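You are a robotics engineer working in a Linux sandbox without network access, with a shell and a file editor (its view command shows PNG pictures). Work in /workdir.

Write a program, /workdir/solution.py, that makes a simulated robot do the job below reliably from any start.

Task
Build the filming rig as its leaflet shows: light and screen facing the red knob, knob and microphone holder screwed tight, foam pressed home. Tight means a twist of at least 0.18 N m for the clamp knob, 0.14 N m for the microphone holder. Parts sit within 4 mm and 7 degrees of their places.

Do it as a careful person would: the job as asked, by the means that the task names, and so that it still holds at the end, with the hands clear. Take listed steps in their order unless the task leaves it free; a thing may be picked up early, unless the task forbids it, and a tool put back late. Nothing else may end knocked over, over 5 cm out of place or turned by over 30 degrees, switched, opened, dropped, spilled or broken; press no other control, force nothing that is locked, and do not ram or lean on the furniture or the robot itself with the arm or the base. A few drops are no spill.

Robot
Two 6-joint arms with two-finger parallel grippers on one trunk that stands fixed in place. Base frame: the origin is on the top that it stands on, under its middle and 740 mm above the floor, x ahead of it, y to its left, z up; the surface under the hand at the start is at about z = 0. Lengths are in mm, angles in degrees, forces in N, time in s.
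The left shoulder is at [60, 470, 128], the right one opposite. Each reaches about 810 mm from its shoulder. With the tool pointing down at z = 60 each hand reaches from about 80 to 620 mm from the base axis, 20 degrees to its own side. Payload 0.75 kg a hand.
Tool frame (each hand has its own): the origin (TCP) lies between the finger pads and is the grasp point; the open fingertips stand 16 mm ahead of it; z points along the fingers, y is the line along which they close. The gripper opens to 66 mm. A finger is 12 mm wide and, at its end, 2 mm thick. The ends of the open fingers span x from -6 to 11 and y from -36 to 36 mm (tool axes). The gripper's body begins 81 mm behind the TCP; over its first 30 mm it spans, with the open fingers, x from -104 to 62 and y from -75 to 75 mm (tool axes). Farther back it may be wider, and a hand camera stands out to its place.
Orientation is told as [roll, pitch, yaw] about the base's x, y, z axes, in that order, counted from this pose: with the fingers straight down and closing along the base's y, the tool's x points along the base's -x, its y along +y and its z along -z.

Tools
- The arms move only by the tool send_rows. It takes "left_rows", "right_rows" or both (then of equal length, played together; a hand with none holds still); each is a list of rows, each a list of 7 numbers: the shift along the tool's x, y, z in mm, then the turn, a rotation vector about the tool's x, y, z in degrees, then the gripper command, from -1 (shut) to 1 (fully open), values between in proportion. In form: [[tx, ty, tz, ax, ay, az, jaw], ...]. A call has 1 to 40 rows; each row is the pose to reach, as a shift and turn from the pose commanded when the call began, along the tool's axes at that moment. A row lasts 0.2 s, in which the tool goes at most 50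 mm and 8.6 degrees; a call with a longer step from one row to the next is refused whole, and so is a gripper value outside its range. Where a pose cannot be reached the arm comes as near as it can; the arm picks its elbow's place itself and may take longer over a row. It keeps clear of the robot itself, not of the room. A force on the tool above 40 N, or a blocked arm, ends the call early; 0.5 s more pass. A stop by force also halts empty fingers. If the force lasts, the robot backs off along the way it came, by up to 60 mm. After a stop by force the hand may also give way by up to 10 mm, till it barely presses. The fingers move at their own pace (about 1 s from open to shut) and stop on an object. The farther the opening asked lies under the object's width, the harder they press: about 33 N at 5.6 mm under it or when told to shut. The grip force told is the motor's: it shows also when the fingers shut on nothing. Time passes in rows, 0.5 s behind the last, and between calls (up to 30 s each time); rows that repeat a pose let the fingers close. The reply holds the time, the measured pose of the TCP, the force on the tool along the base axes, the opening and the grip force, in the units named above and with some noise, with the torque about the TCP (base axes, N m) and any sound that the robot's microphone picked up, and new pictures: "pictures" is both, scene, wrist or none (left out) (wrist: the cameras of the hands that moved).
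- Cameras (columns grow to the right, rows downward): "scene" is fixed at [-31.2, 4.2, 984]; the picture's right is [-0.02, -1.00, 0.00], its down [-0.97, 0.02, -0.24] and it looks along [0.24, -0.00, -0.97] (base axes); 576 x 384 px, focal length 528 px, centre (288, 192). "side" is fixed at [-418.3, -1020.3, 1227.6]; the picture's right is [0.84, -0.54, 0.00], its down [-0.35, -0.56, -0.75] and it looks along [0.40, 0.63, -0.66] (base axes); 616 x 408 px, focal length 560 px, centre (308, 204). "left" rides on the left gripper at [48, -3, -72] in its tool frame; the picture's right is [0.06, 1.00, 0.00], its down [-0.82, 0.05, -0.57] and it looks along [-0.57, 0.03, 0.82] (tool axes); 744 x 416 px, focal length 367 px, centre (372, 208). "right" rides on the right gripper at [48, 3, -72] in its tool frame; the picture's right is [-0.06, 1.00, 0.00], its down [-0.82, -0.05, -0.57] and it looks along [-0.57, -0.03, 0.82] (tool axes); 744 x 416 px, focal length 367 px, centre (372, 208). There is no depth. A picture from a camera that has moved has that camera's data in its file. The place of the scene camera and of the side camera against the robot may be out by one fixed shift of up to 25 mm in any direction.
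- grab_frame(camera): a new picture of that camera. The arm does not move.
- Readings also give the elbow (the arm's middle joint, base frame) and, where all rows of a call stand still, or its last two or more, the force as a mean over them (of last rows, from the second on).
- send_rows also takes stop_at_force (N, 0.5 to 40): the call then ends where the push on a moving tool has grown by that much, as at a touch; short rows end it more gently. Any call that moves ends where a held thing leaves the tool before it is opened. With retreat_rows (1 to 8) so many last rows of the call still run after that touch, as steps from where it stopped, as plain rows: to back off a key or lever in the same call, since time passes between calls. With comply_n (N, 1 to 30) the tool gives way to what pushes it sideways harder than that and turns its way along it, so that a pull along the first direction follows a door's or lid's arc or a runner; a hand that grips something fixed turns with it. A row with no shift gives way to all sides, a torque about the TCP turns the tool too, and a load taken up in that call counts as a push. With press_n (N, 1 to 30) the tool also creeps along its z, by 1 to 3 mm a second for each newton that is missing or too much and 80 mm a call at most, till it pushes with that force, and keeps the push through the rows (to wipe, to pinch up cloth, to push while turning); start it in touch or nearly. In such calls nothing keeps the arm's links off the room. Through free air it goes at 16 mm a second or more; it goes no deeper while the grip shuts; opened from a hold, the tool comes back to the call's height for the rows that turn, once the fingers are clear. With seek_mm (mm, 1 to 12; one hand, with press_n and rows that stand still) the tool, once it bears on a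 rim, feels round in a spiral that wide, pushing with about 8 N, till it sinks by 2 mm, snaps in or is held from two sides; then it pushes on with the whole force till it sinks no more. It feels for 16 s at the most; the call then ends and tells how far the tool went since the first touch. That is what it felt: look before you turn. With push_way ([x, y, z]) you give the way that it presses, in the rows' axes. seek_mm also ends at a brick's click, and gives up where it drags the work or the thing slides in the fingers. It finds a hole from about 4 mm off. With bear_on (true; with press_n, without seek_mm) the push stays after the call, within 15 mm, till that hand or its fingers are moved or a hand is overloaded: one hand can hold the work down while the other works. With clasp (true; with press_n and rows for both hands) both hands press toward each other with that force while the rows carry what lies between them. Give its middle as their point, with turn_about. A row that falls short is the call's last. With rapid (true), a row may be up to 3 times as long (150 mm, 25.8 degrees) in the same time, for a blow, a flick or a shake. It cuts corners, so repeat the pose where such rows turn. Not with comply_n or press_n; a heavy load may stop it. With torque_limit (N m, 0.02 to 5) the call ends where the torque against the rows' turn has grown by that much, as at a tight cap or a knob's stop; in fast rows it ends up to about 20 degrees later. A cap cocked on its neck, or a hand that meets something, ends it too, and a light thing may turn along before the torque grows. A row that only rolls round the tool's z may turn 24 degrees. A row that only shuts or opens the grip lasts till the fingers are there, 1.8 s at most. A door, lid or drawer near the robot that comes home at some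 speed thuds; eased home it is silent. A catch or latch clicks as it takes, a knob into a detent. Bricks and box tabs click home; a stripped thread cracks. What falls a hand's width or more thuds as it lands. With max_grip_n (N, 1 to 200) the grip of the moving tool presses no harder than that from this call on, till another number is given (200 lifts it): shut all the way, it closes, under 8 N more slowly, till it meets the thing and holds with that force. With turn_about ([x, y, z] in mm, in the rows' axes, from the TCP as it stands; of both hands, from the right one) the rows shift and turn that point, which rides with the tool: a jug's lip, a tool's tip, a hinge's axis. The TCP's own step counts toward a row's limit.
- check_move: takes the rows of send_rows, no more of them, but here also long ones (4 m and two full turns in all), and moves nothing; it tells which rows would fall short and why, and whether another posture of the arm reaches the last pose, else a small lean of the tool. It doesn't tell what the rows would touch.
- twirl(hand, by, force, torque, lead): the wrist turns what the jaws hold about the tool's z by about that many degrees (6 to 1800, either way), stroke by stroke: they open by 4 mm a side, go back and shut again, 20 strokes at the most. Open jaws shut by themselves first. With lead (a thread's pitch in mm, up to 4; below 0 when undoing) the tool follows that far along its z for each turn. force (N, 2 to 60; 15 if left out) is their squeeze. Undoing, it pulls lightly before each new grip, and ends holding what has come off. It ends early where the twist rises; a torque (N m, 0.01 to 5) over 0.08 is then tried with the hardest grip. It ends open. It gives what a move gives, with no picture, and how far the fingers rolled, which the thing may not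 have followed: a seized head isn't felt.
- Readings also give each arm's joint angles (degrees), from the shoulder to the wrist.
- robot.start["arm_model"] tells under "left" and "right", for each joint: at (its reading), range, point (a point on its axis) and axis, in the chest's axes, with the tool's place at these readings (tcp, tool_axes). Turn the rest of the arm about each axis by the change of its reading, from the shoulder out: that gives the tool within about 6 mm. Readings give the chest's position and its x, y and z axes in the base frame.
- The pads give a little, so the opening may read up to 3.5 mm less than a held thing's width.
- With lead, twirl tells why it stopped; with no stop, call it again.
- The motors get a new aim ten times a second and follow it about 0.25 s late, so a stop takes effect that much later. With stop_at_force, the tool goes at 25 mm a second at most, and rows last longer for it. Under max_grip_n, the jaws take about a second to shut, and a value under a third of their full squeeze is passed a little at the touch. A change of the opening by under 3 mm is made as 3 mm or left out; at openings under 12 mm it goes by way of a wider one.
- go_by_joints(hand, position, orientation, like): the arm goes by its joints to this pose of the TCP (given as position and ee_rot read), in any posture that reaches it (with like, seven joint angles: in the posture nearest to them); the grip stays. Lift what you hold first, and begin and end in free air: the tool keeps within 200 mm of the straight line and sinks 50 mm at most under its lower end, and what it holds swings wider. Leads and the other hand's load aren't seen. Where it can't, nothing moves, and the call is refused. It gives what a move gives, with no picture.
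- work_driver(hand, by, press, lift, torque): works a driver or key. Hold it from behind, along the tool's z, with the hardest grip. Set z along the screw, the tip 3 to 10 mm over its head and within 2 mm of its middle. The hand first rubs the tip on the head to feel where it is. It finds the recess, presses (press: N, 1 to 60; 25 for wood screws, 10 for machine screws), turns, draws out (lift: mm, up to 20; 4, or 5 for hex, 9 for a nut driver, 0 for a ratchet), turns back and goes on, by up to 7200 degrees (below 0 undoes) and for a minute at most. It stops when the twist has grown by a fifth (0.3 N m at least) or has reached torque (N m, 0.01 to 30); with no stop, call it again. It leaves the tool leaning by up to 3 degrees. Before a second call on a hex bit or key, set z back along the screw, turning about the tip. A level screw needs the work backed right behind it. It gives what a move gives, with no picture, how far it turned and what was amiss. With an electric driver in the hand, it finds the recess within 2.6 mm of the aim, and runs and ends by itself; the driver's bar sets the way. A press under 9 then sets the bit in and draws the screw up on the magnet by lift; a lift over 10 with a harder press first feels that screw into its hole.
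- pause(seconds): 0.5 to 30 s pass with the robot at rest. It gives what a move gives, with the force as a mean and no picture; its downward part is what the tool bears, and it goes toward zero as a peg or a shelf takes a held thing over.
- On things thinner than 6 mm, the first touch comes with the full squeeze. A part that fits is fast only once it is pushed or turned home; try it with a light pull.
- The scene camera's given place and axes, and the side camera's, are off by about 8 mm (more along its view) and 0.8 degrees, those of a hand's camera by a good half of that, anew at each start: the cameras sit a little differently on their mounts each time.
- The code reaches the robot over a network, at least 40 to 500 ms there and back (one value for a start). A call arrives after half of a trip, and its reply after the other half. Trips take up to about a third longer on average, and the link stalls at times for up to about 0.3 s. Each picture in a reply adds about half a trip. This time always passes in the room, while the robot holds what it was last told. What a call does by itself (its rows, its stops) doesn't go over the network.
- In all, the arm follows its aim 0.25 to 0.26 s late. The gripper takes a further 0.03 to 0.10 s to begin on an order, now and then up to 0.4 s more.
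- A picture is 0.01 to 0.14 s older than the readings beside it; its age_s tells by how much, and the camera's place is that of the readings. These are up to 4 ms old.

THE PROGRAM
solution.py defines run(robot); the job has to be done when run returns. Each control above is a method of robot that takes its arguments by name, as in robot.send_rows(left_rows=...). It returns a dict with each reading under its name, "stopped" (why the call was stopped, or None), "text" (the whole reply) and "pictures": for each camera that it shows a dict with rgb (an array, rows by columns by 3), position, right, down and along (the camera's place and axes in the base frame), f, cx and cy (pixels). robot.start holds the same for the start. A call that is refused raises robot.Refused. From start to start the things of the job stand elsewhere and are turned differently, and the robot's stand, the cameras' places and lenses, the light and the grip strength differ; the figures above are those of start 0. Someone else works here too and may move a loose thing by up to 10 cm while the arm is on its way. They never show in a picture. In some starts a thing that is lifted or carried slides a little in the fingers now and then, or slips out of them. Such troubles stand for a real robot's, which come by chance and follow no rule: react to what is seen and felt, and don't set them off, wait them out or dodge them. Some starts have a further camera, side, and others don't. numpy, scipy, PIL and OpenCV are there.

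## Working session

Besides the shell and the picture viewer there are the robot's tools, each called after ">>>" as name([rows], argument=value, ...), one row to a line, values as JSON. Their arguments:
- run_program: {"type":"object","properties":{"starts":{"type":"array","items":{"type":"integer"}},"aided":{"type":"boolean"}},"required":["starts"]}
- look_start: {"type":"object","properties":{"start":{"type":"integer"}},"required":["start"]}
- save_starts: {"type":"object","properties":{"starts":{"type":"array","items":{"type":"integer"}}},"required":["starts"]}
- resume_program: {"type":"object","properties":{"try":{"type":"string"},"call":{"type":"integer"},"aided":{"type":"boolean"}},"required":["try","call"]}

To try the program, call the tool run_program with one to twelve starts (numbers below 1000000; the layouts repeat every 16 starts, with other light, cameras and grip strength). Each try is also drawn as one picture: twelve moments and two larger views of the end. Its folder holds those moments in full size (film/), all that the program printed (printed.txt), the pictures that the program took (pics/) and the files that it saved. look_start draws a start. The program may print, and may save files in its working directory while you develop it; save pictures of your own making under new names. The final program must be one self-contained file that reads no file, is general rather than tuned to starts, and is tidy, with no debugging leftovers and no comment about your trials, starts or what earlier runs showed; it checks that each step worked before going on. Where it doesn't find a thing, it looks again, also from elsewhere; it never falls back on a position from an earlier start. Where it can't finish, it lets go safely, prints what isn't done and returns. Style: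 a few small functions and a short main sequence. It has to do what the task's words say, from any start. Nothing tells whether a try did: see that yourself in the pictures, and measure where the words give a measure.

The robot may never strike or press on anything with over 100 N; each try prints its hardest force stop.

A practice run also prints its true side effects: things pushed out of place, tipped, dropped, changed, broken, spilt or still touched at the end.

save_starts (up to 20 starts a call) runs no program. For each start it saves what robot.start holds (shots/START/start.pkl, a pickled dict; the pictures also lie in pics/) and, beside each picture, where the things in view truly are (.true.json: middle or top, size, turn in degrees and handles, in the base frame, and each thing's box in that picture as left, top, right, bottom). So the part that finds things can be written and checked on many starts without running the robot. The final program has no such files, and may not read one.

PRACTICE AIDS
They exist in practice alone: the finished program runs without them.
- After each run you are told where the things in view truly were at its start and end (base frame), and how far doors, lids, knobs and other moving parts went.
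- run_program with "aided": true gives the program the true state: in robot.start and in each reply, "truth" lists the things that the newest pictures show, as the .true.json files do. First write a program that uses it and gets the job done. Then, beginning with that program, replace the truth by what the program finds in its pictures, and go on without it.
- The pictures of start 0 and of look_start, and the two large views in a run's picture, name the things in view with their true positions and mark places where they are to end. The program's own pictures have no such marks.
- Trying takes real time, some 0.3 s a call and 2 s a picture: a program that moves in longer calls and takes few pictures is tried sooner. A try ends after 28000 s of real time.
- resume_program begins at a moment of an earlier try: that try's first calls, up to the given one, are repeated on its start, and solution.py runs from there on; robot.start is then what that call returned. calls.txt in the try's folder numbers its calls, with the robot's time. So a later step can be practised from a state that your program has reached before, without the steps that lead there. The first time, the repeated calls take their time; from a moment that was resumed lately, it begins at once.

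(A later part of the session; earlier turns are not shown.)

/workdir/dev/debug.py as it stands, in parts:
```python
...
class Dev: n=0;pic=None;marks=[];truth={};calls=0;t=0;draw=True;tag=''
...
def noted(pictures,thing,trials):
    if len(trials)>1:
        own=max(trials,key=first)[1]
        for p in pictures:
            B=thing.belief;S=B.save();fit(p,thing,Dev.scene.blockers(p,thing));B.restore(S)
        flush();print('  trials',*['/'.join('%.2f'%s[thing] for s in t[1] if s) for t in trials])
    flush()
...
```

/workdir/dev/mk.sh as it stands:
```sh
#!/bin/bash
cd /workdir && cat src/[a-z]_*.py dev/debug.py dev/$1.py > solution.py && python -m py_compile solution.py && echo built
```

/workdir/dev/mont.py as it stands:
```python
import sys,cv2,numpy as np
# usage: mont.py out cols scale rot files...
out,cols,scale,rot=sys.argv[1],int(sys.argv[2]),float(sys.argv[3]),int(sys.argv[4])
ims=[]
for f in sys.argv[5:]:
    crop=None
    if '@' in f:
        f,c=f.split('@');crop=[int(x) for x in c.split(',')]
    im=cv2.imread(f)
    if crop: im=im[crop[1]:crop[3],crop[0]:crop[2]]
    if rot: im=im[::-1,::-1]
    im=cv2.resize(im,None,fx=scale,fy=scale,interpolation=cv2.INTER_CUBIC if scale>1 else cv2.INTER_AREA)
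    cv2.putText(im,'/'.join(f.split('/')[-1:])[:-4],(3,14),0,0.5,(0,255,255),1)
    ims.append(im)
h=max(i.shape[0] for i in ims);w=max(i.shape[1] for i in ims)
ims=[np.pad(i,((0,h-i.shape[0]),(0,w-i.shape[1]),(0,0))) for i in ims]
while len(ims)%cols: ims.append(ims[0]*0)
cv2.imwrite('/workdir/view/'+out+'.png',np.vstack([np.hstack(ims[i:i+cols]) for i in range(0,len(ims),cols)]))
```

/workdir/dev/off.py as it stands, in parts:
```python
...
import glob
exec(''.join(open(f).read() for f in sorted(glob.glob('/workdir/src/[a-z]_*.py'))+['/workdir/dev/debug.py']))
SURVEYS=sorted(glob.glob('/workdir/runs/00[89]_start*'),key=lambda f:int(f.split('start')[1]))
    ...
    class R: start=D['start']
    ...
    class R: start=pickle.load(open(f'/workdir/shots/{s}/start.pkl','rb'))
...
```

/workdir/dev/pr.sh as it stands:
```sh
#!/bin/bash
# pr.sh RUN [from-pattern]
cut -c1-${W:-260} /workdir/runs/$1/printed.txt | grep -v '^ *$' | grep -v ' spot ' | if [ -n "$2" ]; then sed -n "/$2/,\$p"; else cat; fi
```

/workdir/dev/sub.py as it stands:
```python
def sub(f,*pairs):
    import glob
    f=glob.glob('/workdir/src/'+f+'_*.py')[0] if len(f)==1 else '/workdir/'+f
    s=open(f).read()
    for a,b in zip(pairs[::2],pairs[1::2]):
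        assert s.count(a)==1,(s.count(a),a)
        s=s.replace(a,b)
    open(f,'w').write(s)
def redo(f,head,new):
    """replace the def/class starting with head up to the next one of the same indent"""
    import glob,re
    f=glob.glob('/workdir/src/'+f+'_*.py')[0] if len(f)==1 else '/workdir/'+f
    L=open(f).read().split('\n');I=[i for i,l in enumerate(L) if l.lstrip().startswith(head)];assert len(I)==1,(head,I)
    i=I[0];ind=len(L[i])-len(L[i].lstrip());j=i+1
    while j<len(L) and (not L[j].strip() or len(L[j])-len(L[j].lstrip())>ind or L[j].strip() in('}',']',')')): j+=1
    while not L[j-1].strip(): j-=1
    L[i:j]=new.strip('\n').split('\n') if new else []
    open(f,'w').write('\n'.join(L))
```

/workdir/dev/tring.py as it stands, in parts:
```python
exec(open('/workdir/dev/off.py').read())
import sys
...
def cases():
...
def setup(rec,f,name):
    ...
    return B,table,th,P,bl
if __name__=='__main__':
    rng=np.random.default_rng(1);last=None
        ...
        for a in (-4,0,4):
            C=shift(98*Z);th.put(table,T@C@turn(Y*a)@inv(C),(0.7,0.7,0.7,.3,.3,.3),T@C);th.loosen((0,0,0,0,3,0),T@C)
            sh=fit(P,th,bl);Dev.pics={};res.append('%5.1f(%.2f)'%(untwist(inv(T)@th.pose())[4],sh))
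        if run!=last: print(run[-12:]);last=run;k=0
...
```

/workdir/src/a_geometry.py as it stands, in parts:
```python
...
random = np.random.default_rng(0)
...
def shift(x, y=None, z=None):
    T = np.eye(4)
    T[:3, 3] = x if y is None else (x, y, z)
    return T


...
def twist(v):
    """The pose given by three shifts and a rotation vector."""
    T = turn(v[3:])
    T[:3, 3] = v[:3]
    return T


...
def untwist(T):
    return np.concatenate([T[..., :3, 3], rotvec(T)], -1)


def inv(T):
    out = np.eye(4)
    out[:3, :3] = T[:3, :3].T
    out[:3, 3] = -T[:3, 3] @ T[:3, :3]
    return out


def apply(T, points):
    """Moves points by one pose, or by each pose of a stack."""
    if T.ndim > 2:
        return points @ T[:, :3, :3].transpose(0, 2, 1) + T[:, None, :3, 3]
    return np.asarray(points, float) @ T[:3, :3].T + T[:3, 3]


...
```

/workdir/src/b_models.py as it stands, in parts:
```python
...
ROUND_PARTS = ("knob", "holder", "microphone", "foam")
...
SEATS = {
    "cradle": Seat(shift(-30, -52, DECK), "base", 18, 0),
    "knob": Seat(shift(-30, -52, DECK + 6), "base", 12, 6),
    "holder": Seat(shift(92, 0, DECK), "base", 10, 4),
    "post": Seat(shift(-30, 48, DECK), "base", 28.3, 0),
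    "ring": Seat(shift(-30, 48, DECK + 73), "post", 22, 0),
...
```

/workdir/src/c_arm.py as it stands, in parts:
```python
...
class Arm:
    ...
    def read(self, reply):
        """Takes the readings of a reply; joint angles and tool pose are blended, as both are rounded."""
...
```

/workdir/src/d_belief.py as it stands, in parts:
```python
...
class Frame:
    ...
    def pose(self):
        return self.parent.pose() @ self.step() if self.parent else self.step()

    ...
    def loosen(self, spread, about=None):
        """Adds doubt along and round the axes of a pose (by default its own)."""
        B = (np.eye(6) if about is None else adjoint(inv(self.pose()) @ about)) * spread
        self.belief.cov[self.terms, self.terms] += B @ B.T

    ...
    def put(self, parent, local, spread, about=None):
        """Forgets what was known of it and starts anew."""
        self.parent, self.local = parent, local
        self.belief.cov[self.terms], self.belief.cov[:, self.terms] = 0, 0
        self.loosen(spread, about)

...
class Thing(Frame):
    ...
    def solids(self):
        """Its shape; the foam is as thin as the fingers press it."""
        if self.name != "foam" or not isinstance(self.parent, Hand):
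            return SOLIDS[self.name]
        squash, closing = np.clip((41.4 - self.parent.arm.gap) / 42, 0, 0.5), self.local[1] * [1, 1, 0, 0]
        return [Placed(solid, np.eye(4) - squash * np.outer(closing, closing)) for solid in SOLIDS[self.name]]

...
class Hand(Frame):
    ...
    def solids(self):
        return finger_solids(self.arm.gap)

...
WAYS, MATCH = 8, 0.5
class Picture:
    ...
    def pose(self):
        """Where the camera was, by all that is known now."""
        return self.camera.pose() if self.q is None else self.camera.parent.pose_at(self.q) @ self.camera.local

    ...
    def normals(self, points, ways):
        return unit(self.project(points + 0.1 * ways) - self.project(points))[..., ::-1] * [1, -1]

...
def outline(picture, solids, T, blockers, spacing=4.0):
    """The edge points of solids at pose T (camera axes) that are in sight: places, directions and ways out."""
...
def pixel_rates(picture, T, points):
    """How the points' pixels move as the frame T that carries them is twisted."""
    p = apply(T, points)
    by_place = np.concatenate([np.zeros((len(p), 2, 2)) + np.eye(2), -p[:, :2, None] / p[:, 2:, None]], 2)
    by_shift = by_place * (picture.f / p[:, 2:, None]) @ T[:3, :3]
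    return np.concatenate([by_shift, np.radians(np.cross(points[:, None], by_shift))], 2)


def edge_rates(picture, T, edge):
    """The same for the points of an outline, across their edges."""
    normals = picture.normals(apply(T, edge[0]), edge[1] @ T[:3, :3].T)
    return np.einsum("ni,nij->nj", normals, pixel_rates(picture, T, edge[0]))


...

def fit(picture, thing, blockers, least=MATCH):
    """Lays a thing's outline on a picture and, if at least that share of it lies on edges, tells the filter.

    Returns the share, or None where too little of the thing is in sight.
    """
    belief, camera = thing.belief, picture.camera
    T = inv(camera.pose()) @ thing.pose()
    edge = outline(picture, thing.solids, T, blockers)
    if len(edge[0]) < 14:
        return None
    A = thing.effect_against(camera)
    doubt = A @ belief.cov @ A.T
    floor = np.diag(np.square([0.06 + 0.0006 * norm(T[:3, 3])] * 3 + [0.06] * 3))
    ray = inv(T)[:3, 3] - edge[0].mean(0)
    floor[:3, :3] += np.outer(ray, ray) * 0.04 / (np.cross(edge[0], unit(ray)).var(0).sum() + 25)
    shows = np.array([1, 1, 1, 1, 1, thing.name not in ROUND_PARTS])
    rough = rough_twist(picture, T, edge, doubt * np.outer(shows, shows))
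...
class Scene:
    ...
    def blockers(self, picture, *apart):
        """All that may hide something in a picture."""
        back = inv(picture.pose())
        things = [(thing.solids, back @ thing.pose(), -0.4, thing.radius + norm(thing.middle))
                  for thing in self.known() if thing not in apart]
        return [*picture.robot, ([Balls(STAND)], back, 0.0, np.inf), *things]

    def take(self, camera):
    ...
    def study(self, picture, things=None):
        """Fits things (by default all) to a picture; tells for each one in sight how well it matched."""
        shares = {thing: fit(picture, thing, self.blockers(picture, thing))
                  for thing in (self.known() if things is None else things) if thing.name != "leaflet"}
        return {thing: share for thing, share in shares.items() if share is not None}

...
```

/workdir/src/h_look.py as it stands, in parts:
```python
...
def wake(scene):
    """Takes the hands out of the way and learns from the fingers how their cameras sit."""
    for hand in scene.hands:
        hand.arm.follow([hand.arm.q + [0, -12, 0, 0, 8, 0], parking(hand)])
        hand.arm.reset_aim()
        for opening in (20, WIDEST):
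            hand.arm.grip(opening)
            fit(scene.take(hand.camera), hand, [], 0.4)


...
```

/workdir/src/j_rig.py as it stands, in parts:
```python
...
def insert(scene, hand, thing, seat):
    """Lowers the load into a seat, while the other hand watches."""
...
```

```bash
cd /workdir && python - <<'EOF'
import sys;sys.path.insert(0,'/workdir/dev')
from sub import *
sub('d','def fit(picture, thing, blockers, least=MATCH):','def fit(picture, thing, solids, blockers, least=MATCH):',
'''Lays a thing's outline on a picture and, if at least that share of it lies on edges, tells the filter.''','''Lays the outline of a thing's solids on a picture; if at least that share lies on edges, it tells the filter.''',
'''    edge = outline(picture, thing.solids, T, blockers)
    if''','''    edge = outline(picture, solids, T, blockers)
    if''','''            edge = outline(picture, thing.solids, T, blockers)''','''            edge = outline(picture, solids, T, blockers)''',
'fit(picture, thing, self.blockers(picture, thing))','fit(picture, thing, thing.solids, self.blockers(picture, thing))')
sub('h','fit(scene.take(hand.camera), hand, [], 0.4)','fit(scene.take(hand.camera), hand, hand.solids, [], 0.4)')
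sub('dev/debug.py','fit(p,thing,Dev.scene','fit(p,thing,thing.solids,Dev.scene')
sub('dev/tring.py',"th.loosen((0,0,0,0,3,0),T@C)\n            sh=fit(P,th,bl);","fit(P,th,th.solids,bl);th.loosen((0,0,0,0,3,0),th.pose()@C)\n            sh=fit(P,th,th.solids[1:],bl+[(th.solids,th.pose(),-0.4,np.inf)]) or 0;")
EOF
python dev/tring.py > /tmp/new2.txt & 
cat > dev/treg.py <<'EOF'
import sys
src=sys.argv[1]
s=open('/workdir/dev/tring.py').read().replace("exec(open('/workdir/dev/off.py').read())","exec(open('/workdir/dev/off.py').read().replace('/src/','/%s/'))"%src).replace("__name__=='__main__'","0")
exec(s);cv2.setNumThreads(1)
rng=np.random.default_rng(1);R=collections.defaultdict(list)
for run,n,rec,f in cases()[::4]:
    if '033' in run: continue
    for name,(uv,g,s,su,T) in rec[3].items():
        if name not in SEATS or s<0.7 or len(uv)<40 or T[2,3]>330: continue
        B,table,th,P,bl=setup(rec,f,name);C=shift(th.middle)
        for k in range(2):
            v=rng.normal(size=6)*[3,3,3,3,3,3]
            th.put(table,T@C@twist(v)@inv(C),(3,3,3,3,3,3),T@C)
            sh=(fit(P,th,bl) if src!='src' else fit(P,th,th.solids,bl)) or 0;Dev.pics={}
            e=outline(P,th.solids,T,bl)
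            if len(e[0])<14: continue
            d=untwist(inv(T)@th.pose());d[5]*=name not in ROUND_PARTS
            err=np.abs(np.einsum("ni,nij->nj",P.normals(apply(T,e[0]),e[1]@T[:3,:3].T),pixel_rates(P,T,e[0]))@d).max()
            R[name].append((err,sh))
for k,v in R.items():
    v=np.array(v);bad=v[:,0]>2.5;print(k,len(v),'bad %.2f'%bad.mean(),'share good',np.percentile(v[~bad,1],[2,20,50]),'bad',np.percentile(v[bad,1],[50,80]) if bad.any() else '')
EOF
nproc; export OMP_NUM_THREADS=1; python dev/treg.py src > /tmp/a.txt & python dev/treg.py src_bak2 > /tmp/b.txt; wait; cat /tmp/new2.txt | awk '$1>85 || NF<3' | paste - -; echo NEW; cat /tmp/a.txt; echo OLD; cat /tmp/b.txt
```

```text
2
/031_start10	   100 41  -0.1(0.86)   0.1(0.88)   0.1(0.87)
   104 31   0.1(0.75)   0.2(0.85)   0.2(0.84)	   116 47   0.1(0.77)  -0.1(0.80)   0.1(0.81)
   161 42  -0.0(0.93)  -0.0(0.94)  -0.2(0.87)	/031_start11
   95 50  -0.3(0.98)   0.0(0.95)   0.1(0.91)	   99 48  -0.1(0.96)   0.2(0.93)   0.4(0.85)
   106 44  -0.1(0.88)   0.0(0.99)   0.1(0.90)	   109 42  -0.2(0.85)  -0.0(0.88)   0.0(0.84)
/031_start14	   96 40  -0.1(0.94)   0.0(0.95)  -0.1(0.94)
   99 31  -0.0(0.95)   0.1(0.94)   0.1(0.94)	   103 30  -0.0(0.97)  -0.0(0.99)   0.2(0.97)
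   113 19   0.0(0.80)   0.0(0.67)   0.1(0.80)	s/031_start5
   93 33   0.0(0.86)  -0.0(0.87)   0.0(0.89)	   97 30   0.0(0.81)   0.1(0.89)   0.1(0.87)
   105 15  -4.0(0.00)  -0.0(0.00)   4.0(0.40)	   108 71  -0.1(0.68)  -0.1(0.87)   0.3(0.73)
   111 67  -0.0(0.66)   0.0(0.92)   0.2(0.73)	   115 67  -0.0(0.66)   0.0(0.86)   0.1(0.73)
s/031_start6	   96 33  -0.2(0.94)  -0.0(0.91)   0.1(0.92)
   99 29  -0.0(0.88)  -0.0(0.90)   0.0(0.91)	   104 24  -0.1(0.91)  -0.0(0.89)   0.3(0.89)
   143 23  -0.3(0.94)  -0.2(0.96)  -0.3(0.94)	   146 23  -0.2(0.95)  -0.2(0.94)  -0.2(0.94)
   150 27  -0.2(0.93)  -0.2(0.95)  -0.2(0.93)	s/031_start7
   104 38  -0.0(0.88)   0.0(0.87)   0.1(0.85)	   108 29  -0.2(0.88)  -0.1(0.88)  -0.1(0.85)
   115 35  -0.1(0.90)  -0.1(0.91)   0.1(0.91)	   118 31  -0.1(0.93)  -0.0(0.93)   0.0(0.91)
   122 31  -0.1(0.91)  -0.0(0.91)   0.0(0.88)	   138 52  -0.1(0.89)  -0.0(0.90)   0.1(0.86)
s/031_start8	   93 38   0.0(0.85)  -0.0(0.90)   0.0(0.88)
   97 34  -0.0(0.87)   0.2(0.92)   0.2(0.91)	   101 35  -0.1(0.86)   0.0(0.89)   0.0(0.88)
   107 38  -0.5(0.89)  -0.3(0.95)  -0.1(0.89)	   109 47  -0.0(0.88)  -0.1(0.89)  -0.0(0.90)
s/031_start9	   95 42  -0.0(0.77)  -0.1(0.76)  -0.0(0.92)
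   99 33   0.2(0.87)  -0.1(0.85)  -0.1(0.86)	   109 30   0.3(0.75)   0.2(0.77)   0.4(0.62)
   113 28   0.2(0.79)   0.2(0.98)   0.3(0.54)	   118 55   0.1(0.96)   0.1(0.97)   0.1(0.95)
   137 18  -4.0(0.00)   0.0(0.97)   0.0(0.68)	/033_start28
   104 33  -0.1(0.87)  -0.0(0.88)  -0.1(0.84)	   108 40   3.0(0.87)   3.0(0.85)   3.0(0.87)
   112 43   2.7(0.85)   2.7(0.85)   3.2(0.86)	   116 41   3.2(0.84)   2.9(0.89)   3.0(0.94)
   120 42   4.2(0.83)   4.2(0.94)   4.2(0.97)	   124 43   4.6(0.85)   4.5(0.88)   4.4(0.90)
   128 41   4.9(0.83)   4.8(0.85)   4.6(0.86)	
NEW
ring 154 bad 0.36 share good [0.73 0.82 0.89] bad [0.77 0.88]
holder 206 bad 0.19 share good [0.78 0.84 0.89] bad [0.86 0.92]
foam 96 bad 0.20 share good [0.88 0.95 1.  ] bad [0.68 0.84]
cradle 302 bad 0.25 share good [0.69 0.83 0.89] bad [0.81 0.89]
knob 190 bad 0.01 share good [0.83 0.95 0.97] bad [0.97 0.97]
post 88 bad 0.18 share good [0.81 0.89 0.95] bad [0.92 0.98]
phone 136 bad 0.52 share good [0.87 0.94 0.97] bad [0.92 0.97]
microphone 118 bad 0.14 share good [0.78 0.84 0.9 ] bad [0.91 0.95]
OLD
ring 154 bad 0.42 share good [0.74 0.8  0.89] bad [0.8  0.88]
holder 206 bad 0.18 share good [0.78 0.84 0.89] bad [0.84 0.91]
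foam 96 bad 0.21 share good [0.87 0.95 1.  ] bad [0.69 0.83]
cradle 302 bad 0.28 share good [0.71 0.85 0.9 ] bad [0.77 0.89]
knob 190 bad 0.00 share good [0.83 0.95 0.97] bad 
post 88 bad 0.19 share good [0.81 0.9  0.96] bad [0.93 0.94]
phone 136 bad 0.46 share good [0.89 0.95 0.96] bad [0.93 0.97]
microphone 118 bad 0.14 share good [0.75 0.85 0.89] bad [0.92 0.94]
```

```bash
cd /workdir && sed -n '108,136p' runs/031_start6/printed.txt | cut -c1-190; echo; W=190 dev/pr.sh 031_start7 "screw" | grep -v "pic \|trials" | head -60
```

```text
[115 257s] inspect knob [-0.06 -0.22  6.18  0.03  0.03 -0.  ] [0.26 0.25 0.29 0.4  0.42 1.5 ]
[115 257s] screw right 5600.0 -140 140
  pic 43 right base 0.97/177 crad 1.00/87 foam 1.00/17 knob 1.00/120
[120 273s]   settle 1 [ 0.9  -0.02  0.14] [ 0.02 -0.    0.06  0.07 -0.05  0.07]
  pic 44 right base 1.00/106 crad 0.98/134 knob 0.97/147
[122 276s] at grasp [ 1.16  1.92  1.34 -0.23  0.09  0.36] [1.1 1.  3.9]
[126 288s] stroke 25.7 140.32 -0.02 [-0.1  1.7  3.7] 49.54
  pic 45 right base 1.00/83 crad 0.99/195 knob 0.99/197
[129 298s]   height 5.73 [ 187.67 -100.09   -0.7     0.      0.    -64.2 ]
[130 300s]   settle 1 [-0.42 -0.67  0.27] [-0.02  0.04  0.03  0.09 -0.12  0.06]
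[134 312s] stroke 25.6 139.11 0.07 [-1.5  1.1  7. ] 47.8
  pic 46 right base 1.00/81 crad 0.99/248 knob 0.99/200
[137 322s]   height 4.96 [ 187.4  -100.24   -0.7     0.      0.    -64.23]
[138 325s]   settle 1 [ 0.54 -0.53 -1.95] [ 0.02  0.01 -0.15  0.11  0.15  0.03]
[142 337s] stroke 23.9 140.01 0.1 [-2.3 -1.   3.2] 44.94
  pic 47 right base 1.00/80 crad 0.99/246 knob 0.99/201
[145 346s]   height 4.17 [ 187.58 -100.25   -0.7     0.      0.    -64.18]
[149 356s] STOP send_rows stopped in row 8 (right hand): the force on the tool passed its limit at 42 N (the readings are from after the
Setback: the right hand stopped in row 8 (right hand): the force on the tool passed its limit at 42 N (the readings are from after the stop); the commanded pose is now the measured one.
[149 356s] SETBACK the right hand stopped in row 8 (right hand): the force on the tool passed its limit at 42 N (the readings are from after the stop); the commanded pose is now the measured
  pic 48 left base 0.93/154 crad 0.89/111 boar 0.86/274 post 1.00/51 ring 1.00/20 phon 0.96/74 hold 0.93/47 micr 0.95/75 knob 0.96/30
  pic 49 right base 0.99/128 crad 1.00/87 knob 1.00/114
[154 360s] inspect knob [-0.08 -0.    3.86  0.07 -0.29  0.  ] [0.28 0.33 0.63 0.46 0.48 0.6 ]
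[154 360s] screw right 5600.0 -140 140
  pic 50 right base 0.96/178 crad 1.00/92 foam 1.00/17 knob 0.97/116
[159 370s]   settle 3 [0.6  0.62 1.81] [-0.15  0.87  0.27 -0.08 -0.07 -0.16]
  pic 51 right base 1.00/104 crad 1.00/134 knob 0.99/146
[161 373s] at grasp [-0.09  0.1   1.09  0.17 -0.05 -0.08] [1.4 2.4 4.2]
[165 384s] stroke 25.6 139.12 0.05 [ 0.8 -3.1  8.8] 46.84

[115 258s] screw left 5600.0 -140 140
[122 281s]   settle 2 [-0.08  0.13  1.01] [ 0.04  0.12 -0.26  0.06  0.22  0.01]
[124 284s] at grasp [-0.76 -1.04  0.34 -0.    0.17 -0.26] [ 0.5 -2.2  3.9]
[128 295s] stroke 25.8 139.29 0.09 [-4.3  5.6  3.7] 48.79
[131 306s]   height 5.69 [234.36 -34.2   -0.7    0.     0.   175.84]
[134 313s]   settle 3 [-0.68 -0.3   0.15] [-0.06  0.03 -0.09  0.11  0.03 -0.17]
[138 325s] stroke 23.7 139.48 0.06 [-1.6 -0.2  4. ] 45.73
[141 335s]   height 5.01 [234.4  -34.25  -0.7    0.     0.   175.85]
[142 338s]   settle 1 [-0.36 -0.23 -0.47] [-0.    0.04 -0.16  0.01  0.13 -0.06]
[146 350s] stroke 24.2 139.3 0.05 [-2.   2.1 -0.1] 45.65
[149 359s]   height 4.36 [234.38 -34.06  -0.7    0.     0.   175.88]
[151 364s]   settle 2 [ 0.25 -0.29 -0.49] [-0.05  0.04 -0.06  0.01 -0.03 -0.06]
[155 376s] stroke 25.9 139.37 0.06 [ 0.1 -3.1  8.6] 46.31
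[158 387s]   height 3.69 [234.62 -34.23  -0.7    0.     0.   175.89]
[160 392s]   settle 2 [-0.46  0.26  0.48] [-0.12  0.22 -0.46  0.    0.37 -0.11]
[164 403s] stroke 25.6 139.28 0.03 [-3.7  5.5  4.6] 46.13
[167 414s]   height 2.92 [234.44 -34.22  -0.7    0.     0.   175.87]
[169 418s]   settle 2 [ 0.09 -0.31 -0.23] [-0.07  0.1  -0.23  0.04  0.23 -0.21]
[173 430s] stroke 25.3 139.3 0.04 [ 3.6 -7.5 12.4] 45.54
[176 441s]   height 2.11 [234.36 -34.18  -0.7    0.     0.   175.84]
[177 444s]   settle 1 [ 0.19 -0.41 -0.42] [-0.08  0.02 -0.12  0.07  0.17 -0.15]
[181 455s] stroke 25.8 139.3 0.02 [-0.9 -2.3  5.3] 45.88
[184 465s]   height 1.33 [234.43 -34.13  -0.7    0.     0.   175.85]
[189 477s]   settle 5 [0.31 0.16 0.01] [-0.13  0.11 -0.34 -0.    0.18 -0.15]
[193 490s] stroke 22.7 138.89 0.16 [ 4.5 -6.7  3. ] 46.77
[196 500s]   height 0.84 [234.08 -32.71  -0.7    0.     0.   176.47]
[200 509s]   settle 4 [-0.75 -0.55  1.31] [ 0.02  0.14 -0.35 -0.15  0.3   0.  ]
[203 516s] STOP send_rows stopped in row 12 (left hand): the force on the tool passed its limit at 40 N (the readings are from after the
[203 516s] stroke 12.3 -66.6 -0.03 [ 1.6 -4.4  4. ] 46.06
[209 522s] STOP send_rows stopped in row 1 (left hand): the held thing left the tool; the commanded pose is now the measured one
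Setback: the left hand stopped in row 1 (left hand): the held thing left the tool; the commanded pose is now the measured one.
[209 522s] SETBACK the left hand stopped in row 1 (left hand): the held thing left the tool; the commanded pose is now the measured one
[214 527s] inspect knob [ 0.2   0.13  0.54  0.33 -0.33 -0.  ] [0.31 0.29 0.54 0.49 0.37 0.6 ]
[214 527s] screw left 5600.0 -140 140
[218 537s]   settle 2 [0.3  0.58 0.39] [ 0.12  1.18  0.11 -0.17  0.15  0.05]
[220 540s] at grasp [ 0.52  0.2  -0.44 -0.11 -0.32  0.13] [ 0.8 -3.7  4.2]
[223 543s] STOP send_rows stopped in row 3 (left hand): the torque grew by the amount asked; the commanded pose is now the measured one
[223 543s] stroke 25.5 -135.29 -0.1 [ 0.8 -2.5  0.1] 45.52
[230 550s]   nips [0.12 0.21 0.27 0.28 0.27 0.34 0.32] 20.3
[233 552s]   height 0.47 [235.39 -33.7   -0.7    0.     0.   175.89]
[236 559s]   settle 3 [ 0.25  0.5  -1.17] [-0.04  0.94  0.27 -0.22 -0.34  0.69]
[238 562s] stroke 25.3 -140.41 -0.03 [-0.4 -1.2  3.7] 47.63
[244 568s]   nips [0.23 0.25 0.24 0.28 0.32 0.32] 20.2
[248 571s] inspect knob [-0.    0.01  0.58  0.04 -0.1  -0.  ] [0.28 0.33 0.64 0.46 0.51 0.6 ]
[248 571s] errors base [ 0. -3. -0.] crad [ 0. -3. -1.] knob [ 0. -4. -0.] boar [ 3. -4.  0.] post [ 2. -5. -1.] ring [ 2. -5. -1.] phon [ 2. -4.  0.] hold [ 0. -5. -0.] micr [ 1. -2. -1.] f
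[248 571s] RESULT knob True
[249 573s] CHECKPOINT holder
[249 573s] plan holder 16 24 [2.9] 2.93
[249 573s] leg right [  5.86   0.    57.85 155.88   0.   -90.  ] [143.71 -26.81  15.3 ]
[256 594s]   settle 3 [ 0.09 -0.04 -0.48] [ 0.06  0.23  0.06  0.34 -0.06 -0.19]
[258 597s] at grasp [ 0.1  -0.38 -0.22 -0.06  0.28  0.  ] [-0.7  1.8  4. ]
[259 599s] gripped holder 28.3 29 19.8
[261 601s] lifted [ 1.41 -0.02 -1.28 -0.1  -1.58  0.38] 28.3
[262 607s] vantage left 56 0.75 [174.31  30.27 102.81]
[266 613s] hover [-4.05 -0.45 31.46  1.53  1.74 -0.26] in hand [  48.5     0.39   33.18  -61.45 -107.18   36.11]
[274 634s]   settle 8 [0.17 0.83 0.02] [ 0.    0.12  0.14  0.59  0.63 -0.06]
[276 634s] hover [-0.43 -0.03 15.78 -0.66  0.34 -0.11] in hand [  48.35    0.18   32.79  -61.76 -107.66   35.17]
[282 643s]   sink 10.58 15.0 12.37 [3. 3. 3. 5. 7. 4. 8.] stops so far: 1, the hardest at 40 N
[285 644s] lowered [ 0.82  1.01  3.31 -0.44  0.15 -0.07] in hand [  48.76    0.29   32.39  -61.45 -107.35   35.45]
[289 650s] inspect holder [ 0.07  0.48  3.81 -0.29 -0.13 -5.79] [0.24 0.42 0.17 0.2  0.15 1.23]
```

```bash
cd /workdir && cat dev/snap.py && dev/mk.sh snap && sed -n '143,150p' runs/031_start6/calls.txt && sed -n '199,204p' runs/031_start7/calls.txt
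```

```text
def run(robot):
    for c in ('scene','side','left','right'):
        try: cv2.imwrite('s_'+c+'.png',robot.grab_frame(camera=c)['pictures'][c]['rgb'][...,::-1])
        except Exception as e: print(e)
    print(robot.start['text']);print(' '*3000)
built
143 338.1 s send_rows
144 346.5 s send_rows
145 346.6 s grab_frame
146 349.3 s send_rows
147 351.4 s send_rows
148 353.6 s send_rows
149 355.9 s send_rows
150 356.9 s send_rows
199 507.1 s send_rows
200 509.2 s send_rows
201 510.6 s send_rows
202 511.6 s send_rows
203 516.3 s send_rows
204 517.2 s send_rows
```

>>> resume_program(try="031_start7", call=203, aided=true)

```text
start 7: the program ran to its end; ended at 517 s after 4 calls; force stops 1, the hardest at 40 N; side effects: rig knob is still touched; picture: runs/034_start7/film.png
truly, at the start (base frame, mm): filming rig base middle [234.0, -31.0, 22.0], turned 176.0 degrees; square post middle [364.0, 168.0, 60.0], turned -69.0 degrees; ring light middle [468.0, 260.0, 104.0], turned -69.0 degrees; phone cradle middle [305.0, -421.0, 17.0], turned 46.0 degrees; phone middle [407.0, 237.0, 47.0], turned -69.0 degrees; microphone middle [229.0, 204.0, 45.0], turned 3.0 degrees; clamp knob middle [108.0, -256.0, 13.0], turned 178.0 degrees; microphone holder middle [385.0, -171.0, 14.0], turned -50.0 degrees; foam cover middle [415.0, -313.0, 21.0], turned -145.0 degrees; parts board middle [407.0, 237.0, 20.0], turned -69.0 degrees; leaflet middle [601.0, -126.0, 133.0], turned -92.0 degrees
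truly, at the end (base frame, mm): filming rig base middle [235.0, -30.0, 22.0], turned 176.0 degrees; square post middle [364.0, 168.0, 60.0], turned -69.0 degrees; ring light middle [468.0, 260.0, 104.0], turned -69.0 degrees; phone cradle middle [266.0, -3.0, 33.0], turned 176.0 degrees; phone middle [407.0, 237.0, 47.0], turned -69.0 degrees; microphone middle [229.0, 204.0, 45.0], turned 3.0 degrees; clamp knob middle [268.0, 20.0, 35.0], turned -56.0 degrees; microphone holder middle [385.0, -171.0, 14.0], turned -50.0 degrees; foam cover middle [415.0, -313.0, 21.0], turned -145.0 degrees; parts board middle [407.0, 237.0, 20.0], turned -69.0 degrees; leaflet middle [601.0, -126.0, 133.0], turned -92.0 degrees
```

>>> resume_program(try="031_start6", call=148, aided=true)

```text
start 6: the program ran to its end; ended at 354 s after 4 calls; force stops 0; side effects: none; picture: runs/035_start6/film.png
truly, at the start (base frame, mm): filming rig base middle [188.0, -101.0, 22.0], turned -64.0 degrees; square post middle [385.0, 166.0, 60.0], turned -61.0 degrees; ring light middle [475.0, 272.0, 104.0], turned -61.0 degrees; phone cradle middle [456.0, 30.0, 17.0], turned 57.0 degrees; phone middle [418.0, 241.0, 47.0], turned -61.0 degrees; microphone middle [244.0, 254.0, 45.0], turned 5.0 degrees; clamp knob middle [326.0, -414.0, 13.0], turned 54.0 degrees; microphone holder middle [392.0, -71.0, 14.0], turned 97.0 degrees; foam cover middle [196.0, -296.0, 21.0], turned 85.0 degrees; parts board middle [418.0, 241.0, 20.0], turned -61.0 degrees; leaflet middle [628.0, -160.0, 133.0], turned -87.0 degrees
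truly, at the end (base frame, mm): filming rig base middle [189.0, -101.0, 22.0], turned -64.0 degrees; square post middle [385.0, 166.0, 60.0], turned -61.0 degrees; ring light middle [475.0, 272.0, 104.0], turned -61.0 degrees; phone cradle middle [149.0, -86.0, 33.0], turned -64.0 degrees; phone middle [418.0, 241.0, 47.0], turned -61.0 degrees; microphone middle [244.0, 254.0, 45.0], turned 5.0 degrees; clamp knob middle [129.0, -97.0, 39.0], turned -47.0 degrees; microphone holder middle [392.0, -71.0, 14.0], turned 97.0 degrees; foam cover middle [196.0, -296.0, 21.0], turned 85.0 degrees; parts board middle [418.0, 241.0, 20.0], turned -61.0 degrees; label feeder middle [260.0, 808.0, 38.0], turned -90.0 degrees
```

```bash
cd /workdir && python dev/mont.py a 2 1 0 runs/034_start7/s_left.png runs/035_start6/s_right.png; grep -v '^ *$' runs/034_start7/printed.txt | grep left | cut -c1-200;  grep -v '^ *$' runs/035_start6/printed.txt | grep right | cut -c1-200
```

```text
left_position: [254.8, 26.5, 47.1]
left_ee_rot: [2.5, 2.3, 1.2]
left_contact_force: [1.1, -2.6, 4.6]
left_torque: [0.15, 0.01, -0.03]
left_finger_gap: 12.3
left_grip_force: 20.0
left_joint angles: [65.8, 33.0, 0.0, 76.7, 1.2, 73.6, 66.6]
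left_elbow: [146.9, 275.0, 347.1]
left joints allow a turn about the tool's z of: [240.0, -100.0]
stopped in row 12 (left hand): the force on the tool passed its limit at 40 N (the readings are from after the stop); the commanded pose is now the measured one
right_position: [132.1, -97.8, 47.1]
right_ee_rot: [2.1, 0.7, -138.4]
right_contact_force: [-0.5, 0.2, 3.6]
right_torque: [-0.11, 0.04, 0.0]
right_finger_gap: 43.0
right_grip_force: 0.0
right_joint angles: [80.1, 13.4, 0.0, 108.7, -2.5, 58.7, -140.2]
right_elbow: [81.9, -343.9, 406.1]
right joints allow a turn about the tool's z of: [310.0, -30.0]
```

View /workdir/view/a.png

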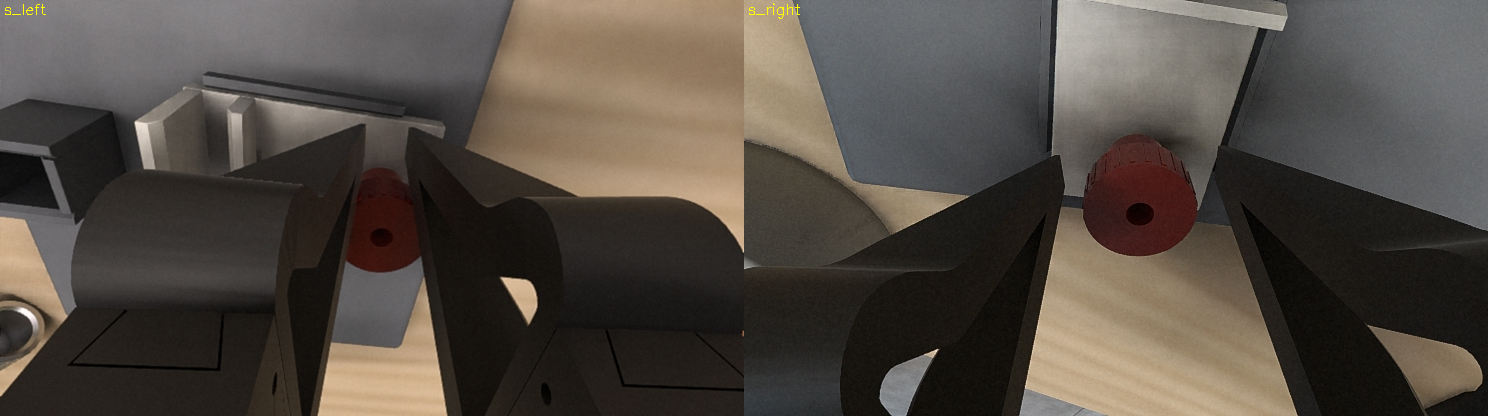

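>>> resume_program(try="031_start6", call=149, aided=true)

```text
start 6: the program ran to its end; ended at 356 s after 4 calls; force stops 1, the hardest at 42 N; side effects: rig knob is still touched; picture: runs/036_start6/film.png
truly, at the start (base frame, mm): filming rig base middle [188.0, -101.0, 22.0], turned -64.0 degrees; square post middle [385.0, 166.0, 60.0], turned -61.0 degrees; ring light middle [475.0, 272.0, 104.0], turned -61.0 degrees; phone cradle middle [456.0, 30.0, 17.0], turned 57.0 degrees; phone middle [418.0, 241.0, 47.0], turned -61.0 degrees; microphone middle [244.0, 254.0, 45.0], turned 5.0 degrees; clamp knob middle [326.0, -414.0, 13.0], turned 54.0 degrees; microphone holder middle [392.0, -71.0, 14.0], turned 97.0 degrees; foam cover middle [196.0, -296.0, 21.0], turned 85.0 degrees; parts board middle [418.0, 241.0, 20.0], turned -61.0 degrees; leaflet middle [628.0, -160.0, 133.0], turned -87.0 degrees
truly, at the end (base frame, mm): filming rig base middle [189.0, -101.0, 22.0], turned -64.0 degrees; square post middle [385.0, 166.0, 60.0], turned -61.0 degrees; ring light middle [475.0, 272.0, 104.0], turned -61.0 degrees; phone cradle middle [149.0, -86.0, 33.0], turned -64.0 degrees; phone middle [418.0, 241.0, 47.0], turned -61.0 degrees; microphone middle [244.0, 254.0, 45.0], turned 5.0 degrees; clamp knob middle [129.0, -97.0, 39.0], turned -47.0 degrees; microphone holder middle [392.0, -71.0, 14.0], turned 97.0 degrees; foam cover middle [196.0, -296.0, 21.0], turned 85.0 degrees; parts board middle [418.0, 241.0, 20.0], turned -61.0 degrees; label feeder middle [260.0, 808.0, 38.0], turned -90.0 degrees
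```

```bash
cd /workdir && ls runs/035_start6/ runs/035_start6/film; grep -v '^ *$' runs/036_start6/printed.txt | grep -v left_ | cut -c1-300; python dev/mont.py a 2 1 0 runs/035_start6/s_scene.png runs/036_start6/s_right.png $(ls runs/035_start6/film/* | tail -1) $(ls runs/035_start6/s_side.png 2>/dev/null)
```

```text
runs/035_start6/:
calls.txt
film
film.png
pics
printed.txt
s_left.png
s_right.png
s_scene.png
s_side.png
solution.py

runs/035_start6/film:
00_0s.png
01_24s.png
02_47s.png
03_74s.png
04_93s.png
05_113s.png
06_147s.png
07_182s.png
08_218s.png
09_271s.png
10_325s.png
11_354s.png
t: 355.9
right_position: [125.6, -90.4, 67.3]
right_ee_rot: [0.5, 1.7, -138.9]
right_contact_force: [-0.5, -1.7, 4.9]
right_torque: [0.03, -0.19, -0.02]
right_finger_gap: 43.0
right_grip_force: 0.1
right_joint angles: [81.0, 11.5, 0.0, 107.0, -1.7, 60.4, -139.4]
right_elbow: [78.9, -352.9, 410.1]
right joints allow a turn about the tool's z of: [310.0, -30.0]
chest position: [-0.1, 0.0, 128.0]
chest axes: [[1.0, 0.0, 0.0], [0.0, 1.0, 0.0], [0.0, 0.0, 1.0]]
stops so far: 1, the hardest at 42 N
stopped in row 8 (right hand): the force on the tool passed its limit at 42 N (the readings are from after the stop); the commanded pose is now the measured one
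```

View /workdir/view/a.png

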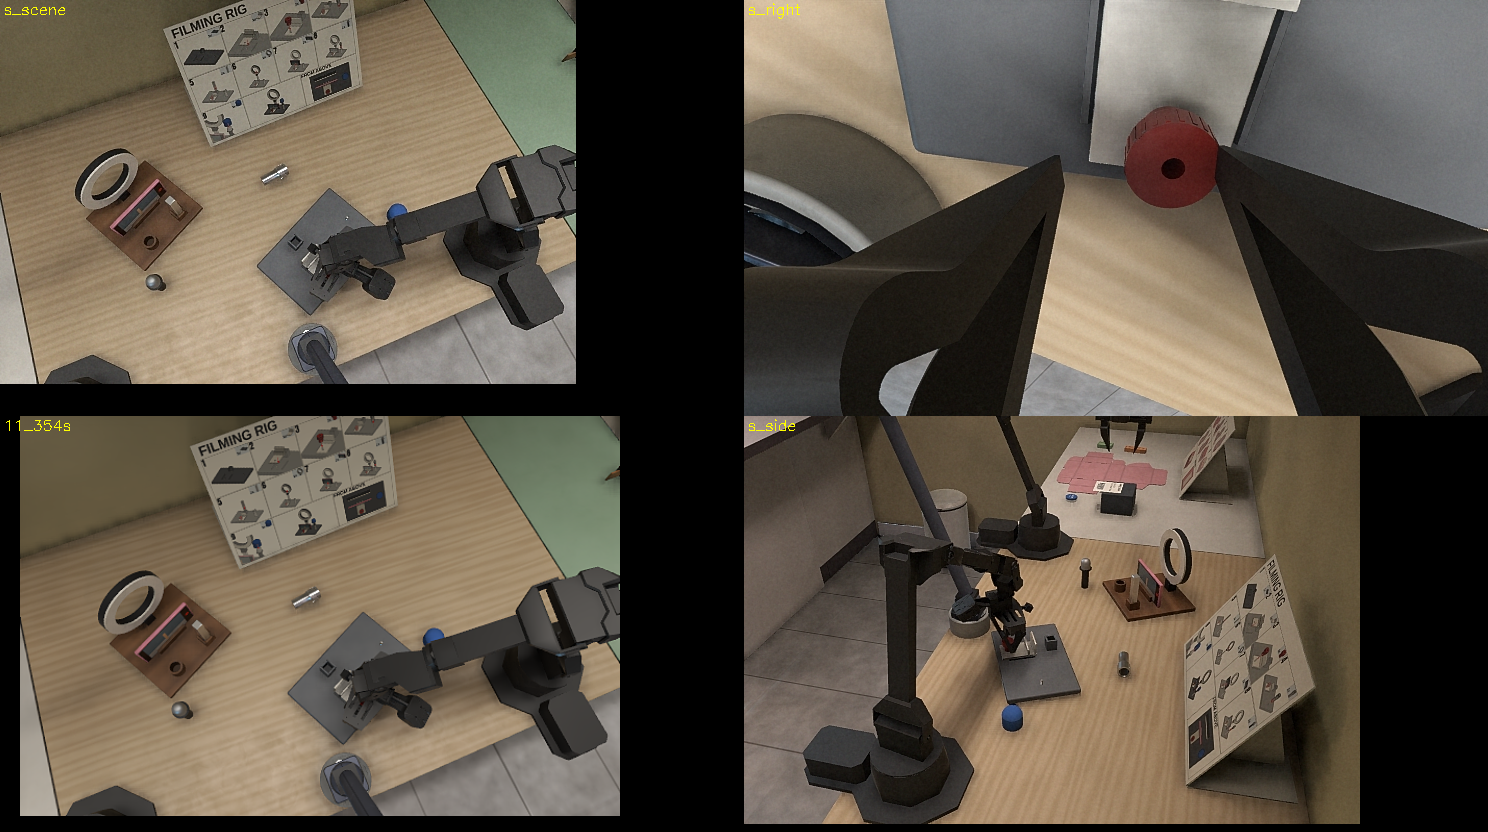

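```bash
cd /workdir && W=170 dev/pr.sh 031_start10 "CHECKPOINT foam" | grep -v "pic \|trials\|settle\|seat" | head -30; for r in runs/031_start* runs/025_start* runs/033*; do echo $(basename $r) $(grep "gripped cradle" $r/printed.txt | head -1 | cut -d' ' -f7) $(sed -n '/CHECKPOINT foam/,/RESULT foam/p' $r/printed.txt | grep "gripped\|lifted\|STOP" | cut -d']' -f2- | cut -c1-60| sed 's/send_rows stopped in row//;s/(.*//'); done
```

```text
[556 1299s] CHECKPOINT foam
[556 1299s] plan foam 9 14 [2.4] 2.39
[556 1299s] leg right [  3.    0.   26.5   0.  180.    0. ] [ 371.85 -175.98  117.3 ]
[564 1321s] at grasp [-1.27  1.18 -1.27 -0.12  0.2  -0.26] [1.4 0.5 3.2]
[565 1323s] STOP send_rows stopped in row 2 (right hand): the held thing left the tool; the commanded pose is now the measured one
[565 1323s] gripped foam 33.3 42 3.2
[566 1324s] STOP send_rows stopped in row 3 (right hand): the held thing left the tool; the commanded pose is now the measured one
Setback: the right hand stopped in row 3 (right hand): the held thing left the tool; the commanded pose is now the measured one.
[566 1324s] SETBACK the right hand stopped in row 3 (right hand): the held thing left the tool; the commanded pose is now the measured one
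[567 1326s] STOP send_rows stopped in row 2 (right hand): the held thing left the tool; the commanded pose is now the measured one
[568 1327s] STOP send_rows stopped in row 3 (right hand): the held thing left the tool; the commanded pose is now the measured one
Setback: the right hand stopped in row 3 (right hand): the held thing left the tool; the commanded pose is now the measured one.
[568 1327s] SETBACK the right hand stopped in row 3 (right hand): the held thing left the tool; the commanded pose is now the measured one
[583 1363s] find foam 0.84 [ 443.94 -306.54    0.  ] [0. 0. 0.]
[583 1363s] plan foam 9 14 [2.5] 2.45
[583 1363s] leg right [ -3.    0.   26.5 180.    0.    0. ] [ 366.3  -172.61  117.3 ]
[588 1378s] at grasp [-0.94  0.36 -1.58 -0.07 -0.19  0.22] [1.1 0.  4.2]
[589 1380s] STOP send_rows stopped in row 2 (right hand): the held thing left the tool; the commanded pose is now the measured one
[589 1380s] gripped foam 30.4 42 4.7
[591 1382s] lifted [ 1.33  0.03 -1.46  0.07 -1.01  0.64] 30.4
[592 1387s] vantage left 13 3.55 [409.19 -47.5  220.75]
[596 1395s] hover [-5.43 -0.41 51.    0.67 -0.62  0.13] in hand [  3.84   0.04  25.33  88.46 155.74   0.73]
[603 1408s] hover [ 0.16  0.57 33.61 -0.68 -0.34  0.18] in hand [  4.16   0.08  24.94  88.04 155.06   1.36]
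[615 1425s]   sink 28.41 30.0 29.7 [4. 4. 2. 4. 5. 4. 5. 4. 5. 4. 3. 4. 4.] 
[617 1425s] lowered [-0.79  0.55  4.12 -1.31 -0.6   0.34] in hand [  4.17   0.11  24.7   87.8  154.65   1.65]
[621 1431s] inspect foam [-0.15 -0.2   2.44 -0.98 -0.4   0.35] [0.2  0.28 0.38 0.36 0.29 0.72]
[621 1431s] press with right [ -3.    0.   59.5 180.    0.    0. ]
[629 1449s] at grasp [-0.45 -0.95  0.67  0.14 -0.24 -0.28] [1.5 1.  4.8]
[630 1452s] HEARD heard: snap
[630 1452s] press 10 [ 0.49  0.54  4.54 -0.65  0.86 -0.35] [ 4.1  2.4 16.5] heard: snap
031_start10 30.3 STOP 2 gripped foam 33.3 42 3.2 STOP 3 STOP 2 STOP 3 STOP 2 gripped foam 30.4 42 4.7 lifted [ 1.33 0.03 -1.46 0.07 -1.01 0.64] 30.4
031_start11 33.1 gripped foam 33.0 42 4.4 lifted [ 0.12 0.04 -1.99 -0.2 -1.89 -0.44] 32.9
031_start14 33.1 gripped foam 33.0 42 4.1 lifted [ 1.89 -0.08 -2.98 -0.4 0.79 0.06] 33.0
031_start5 33.3 gripped foam 33.2 42 4.7 lifted [ 0.93 -0.04 -1.04 0.04 0.82 0.12] 33.2
031_start6 24.8 STOP 2 gripped foam 32.0 42 4.7 lifted [-0.9 0.08 -1.62 0.23 1.28 0.04] 32.0
031_start7 19.8 STOP 2 gripped foam 33.7 42 3.0 lifted [-0.23 -0.06 -0.68 0.04 0.65 0.27] 32.6
031_start8 26.2 gripped foam 33.6 42 4.6 lifted [-0.58 -0.06 -1.43 0.04 0.34 0.23] 33.4
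031_start9 33.2 STOP 2 gripped foam 31.3 42 6.9 lifted [ 1.32 -0.12 -0.8 -0.11 0.34 0.46] 31.3
025_start1 33.2 STOP 2 gripped foam 34.2 42 4.1
025_start2 27.1 STOP 2 gripped foam 36.3 42 1.7 lifted [-4.98 -0.21 4.68 1.02 -5.19 -0.05] 34.7
025_start3 31.7
025_start4 21.1 STOP 2 gripped foam 33.6 42 3.4 lifted [-14.71 -2.42 15.02 -0.15 3.54 -0.36] 33.6
033_start28 32.3 STOP 2 gripped foam 33.3 42 4.3 STOP 2
```

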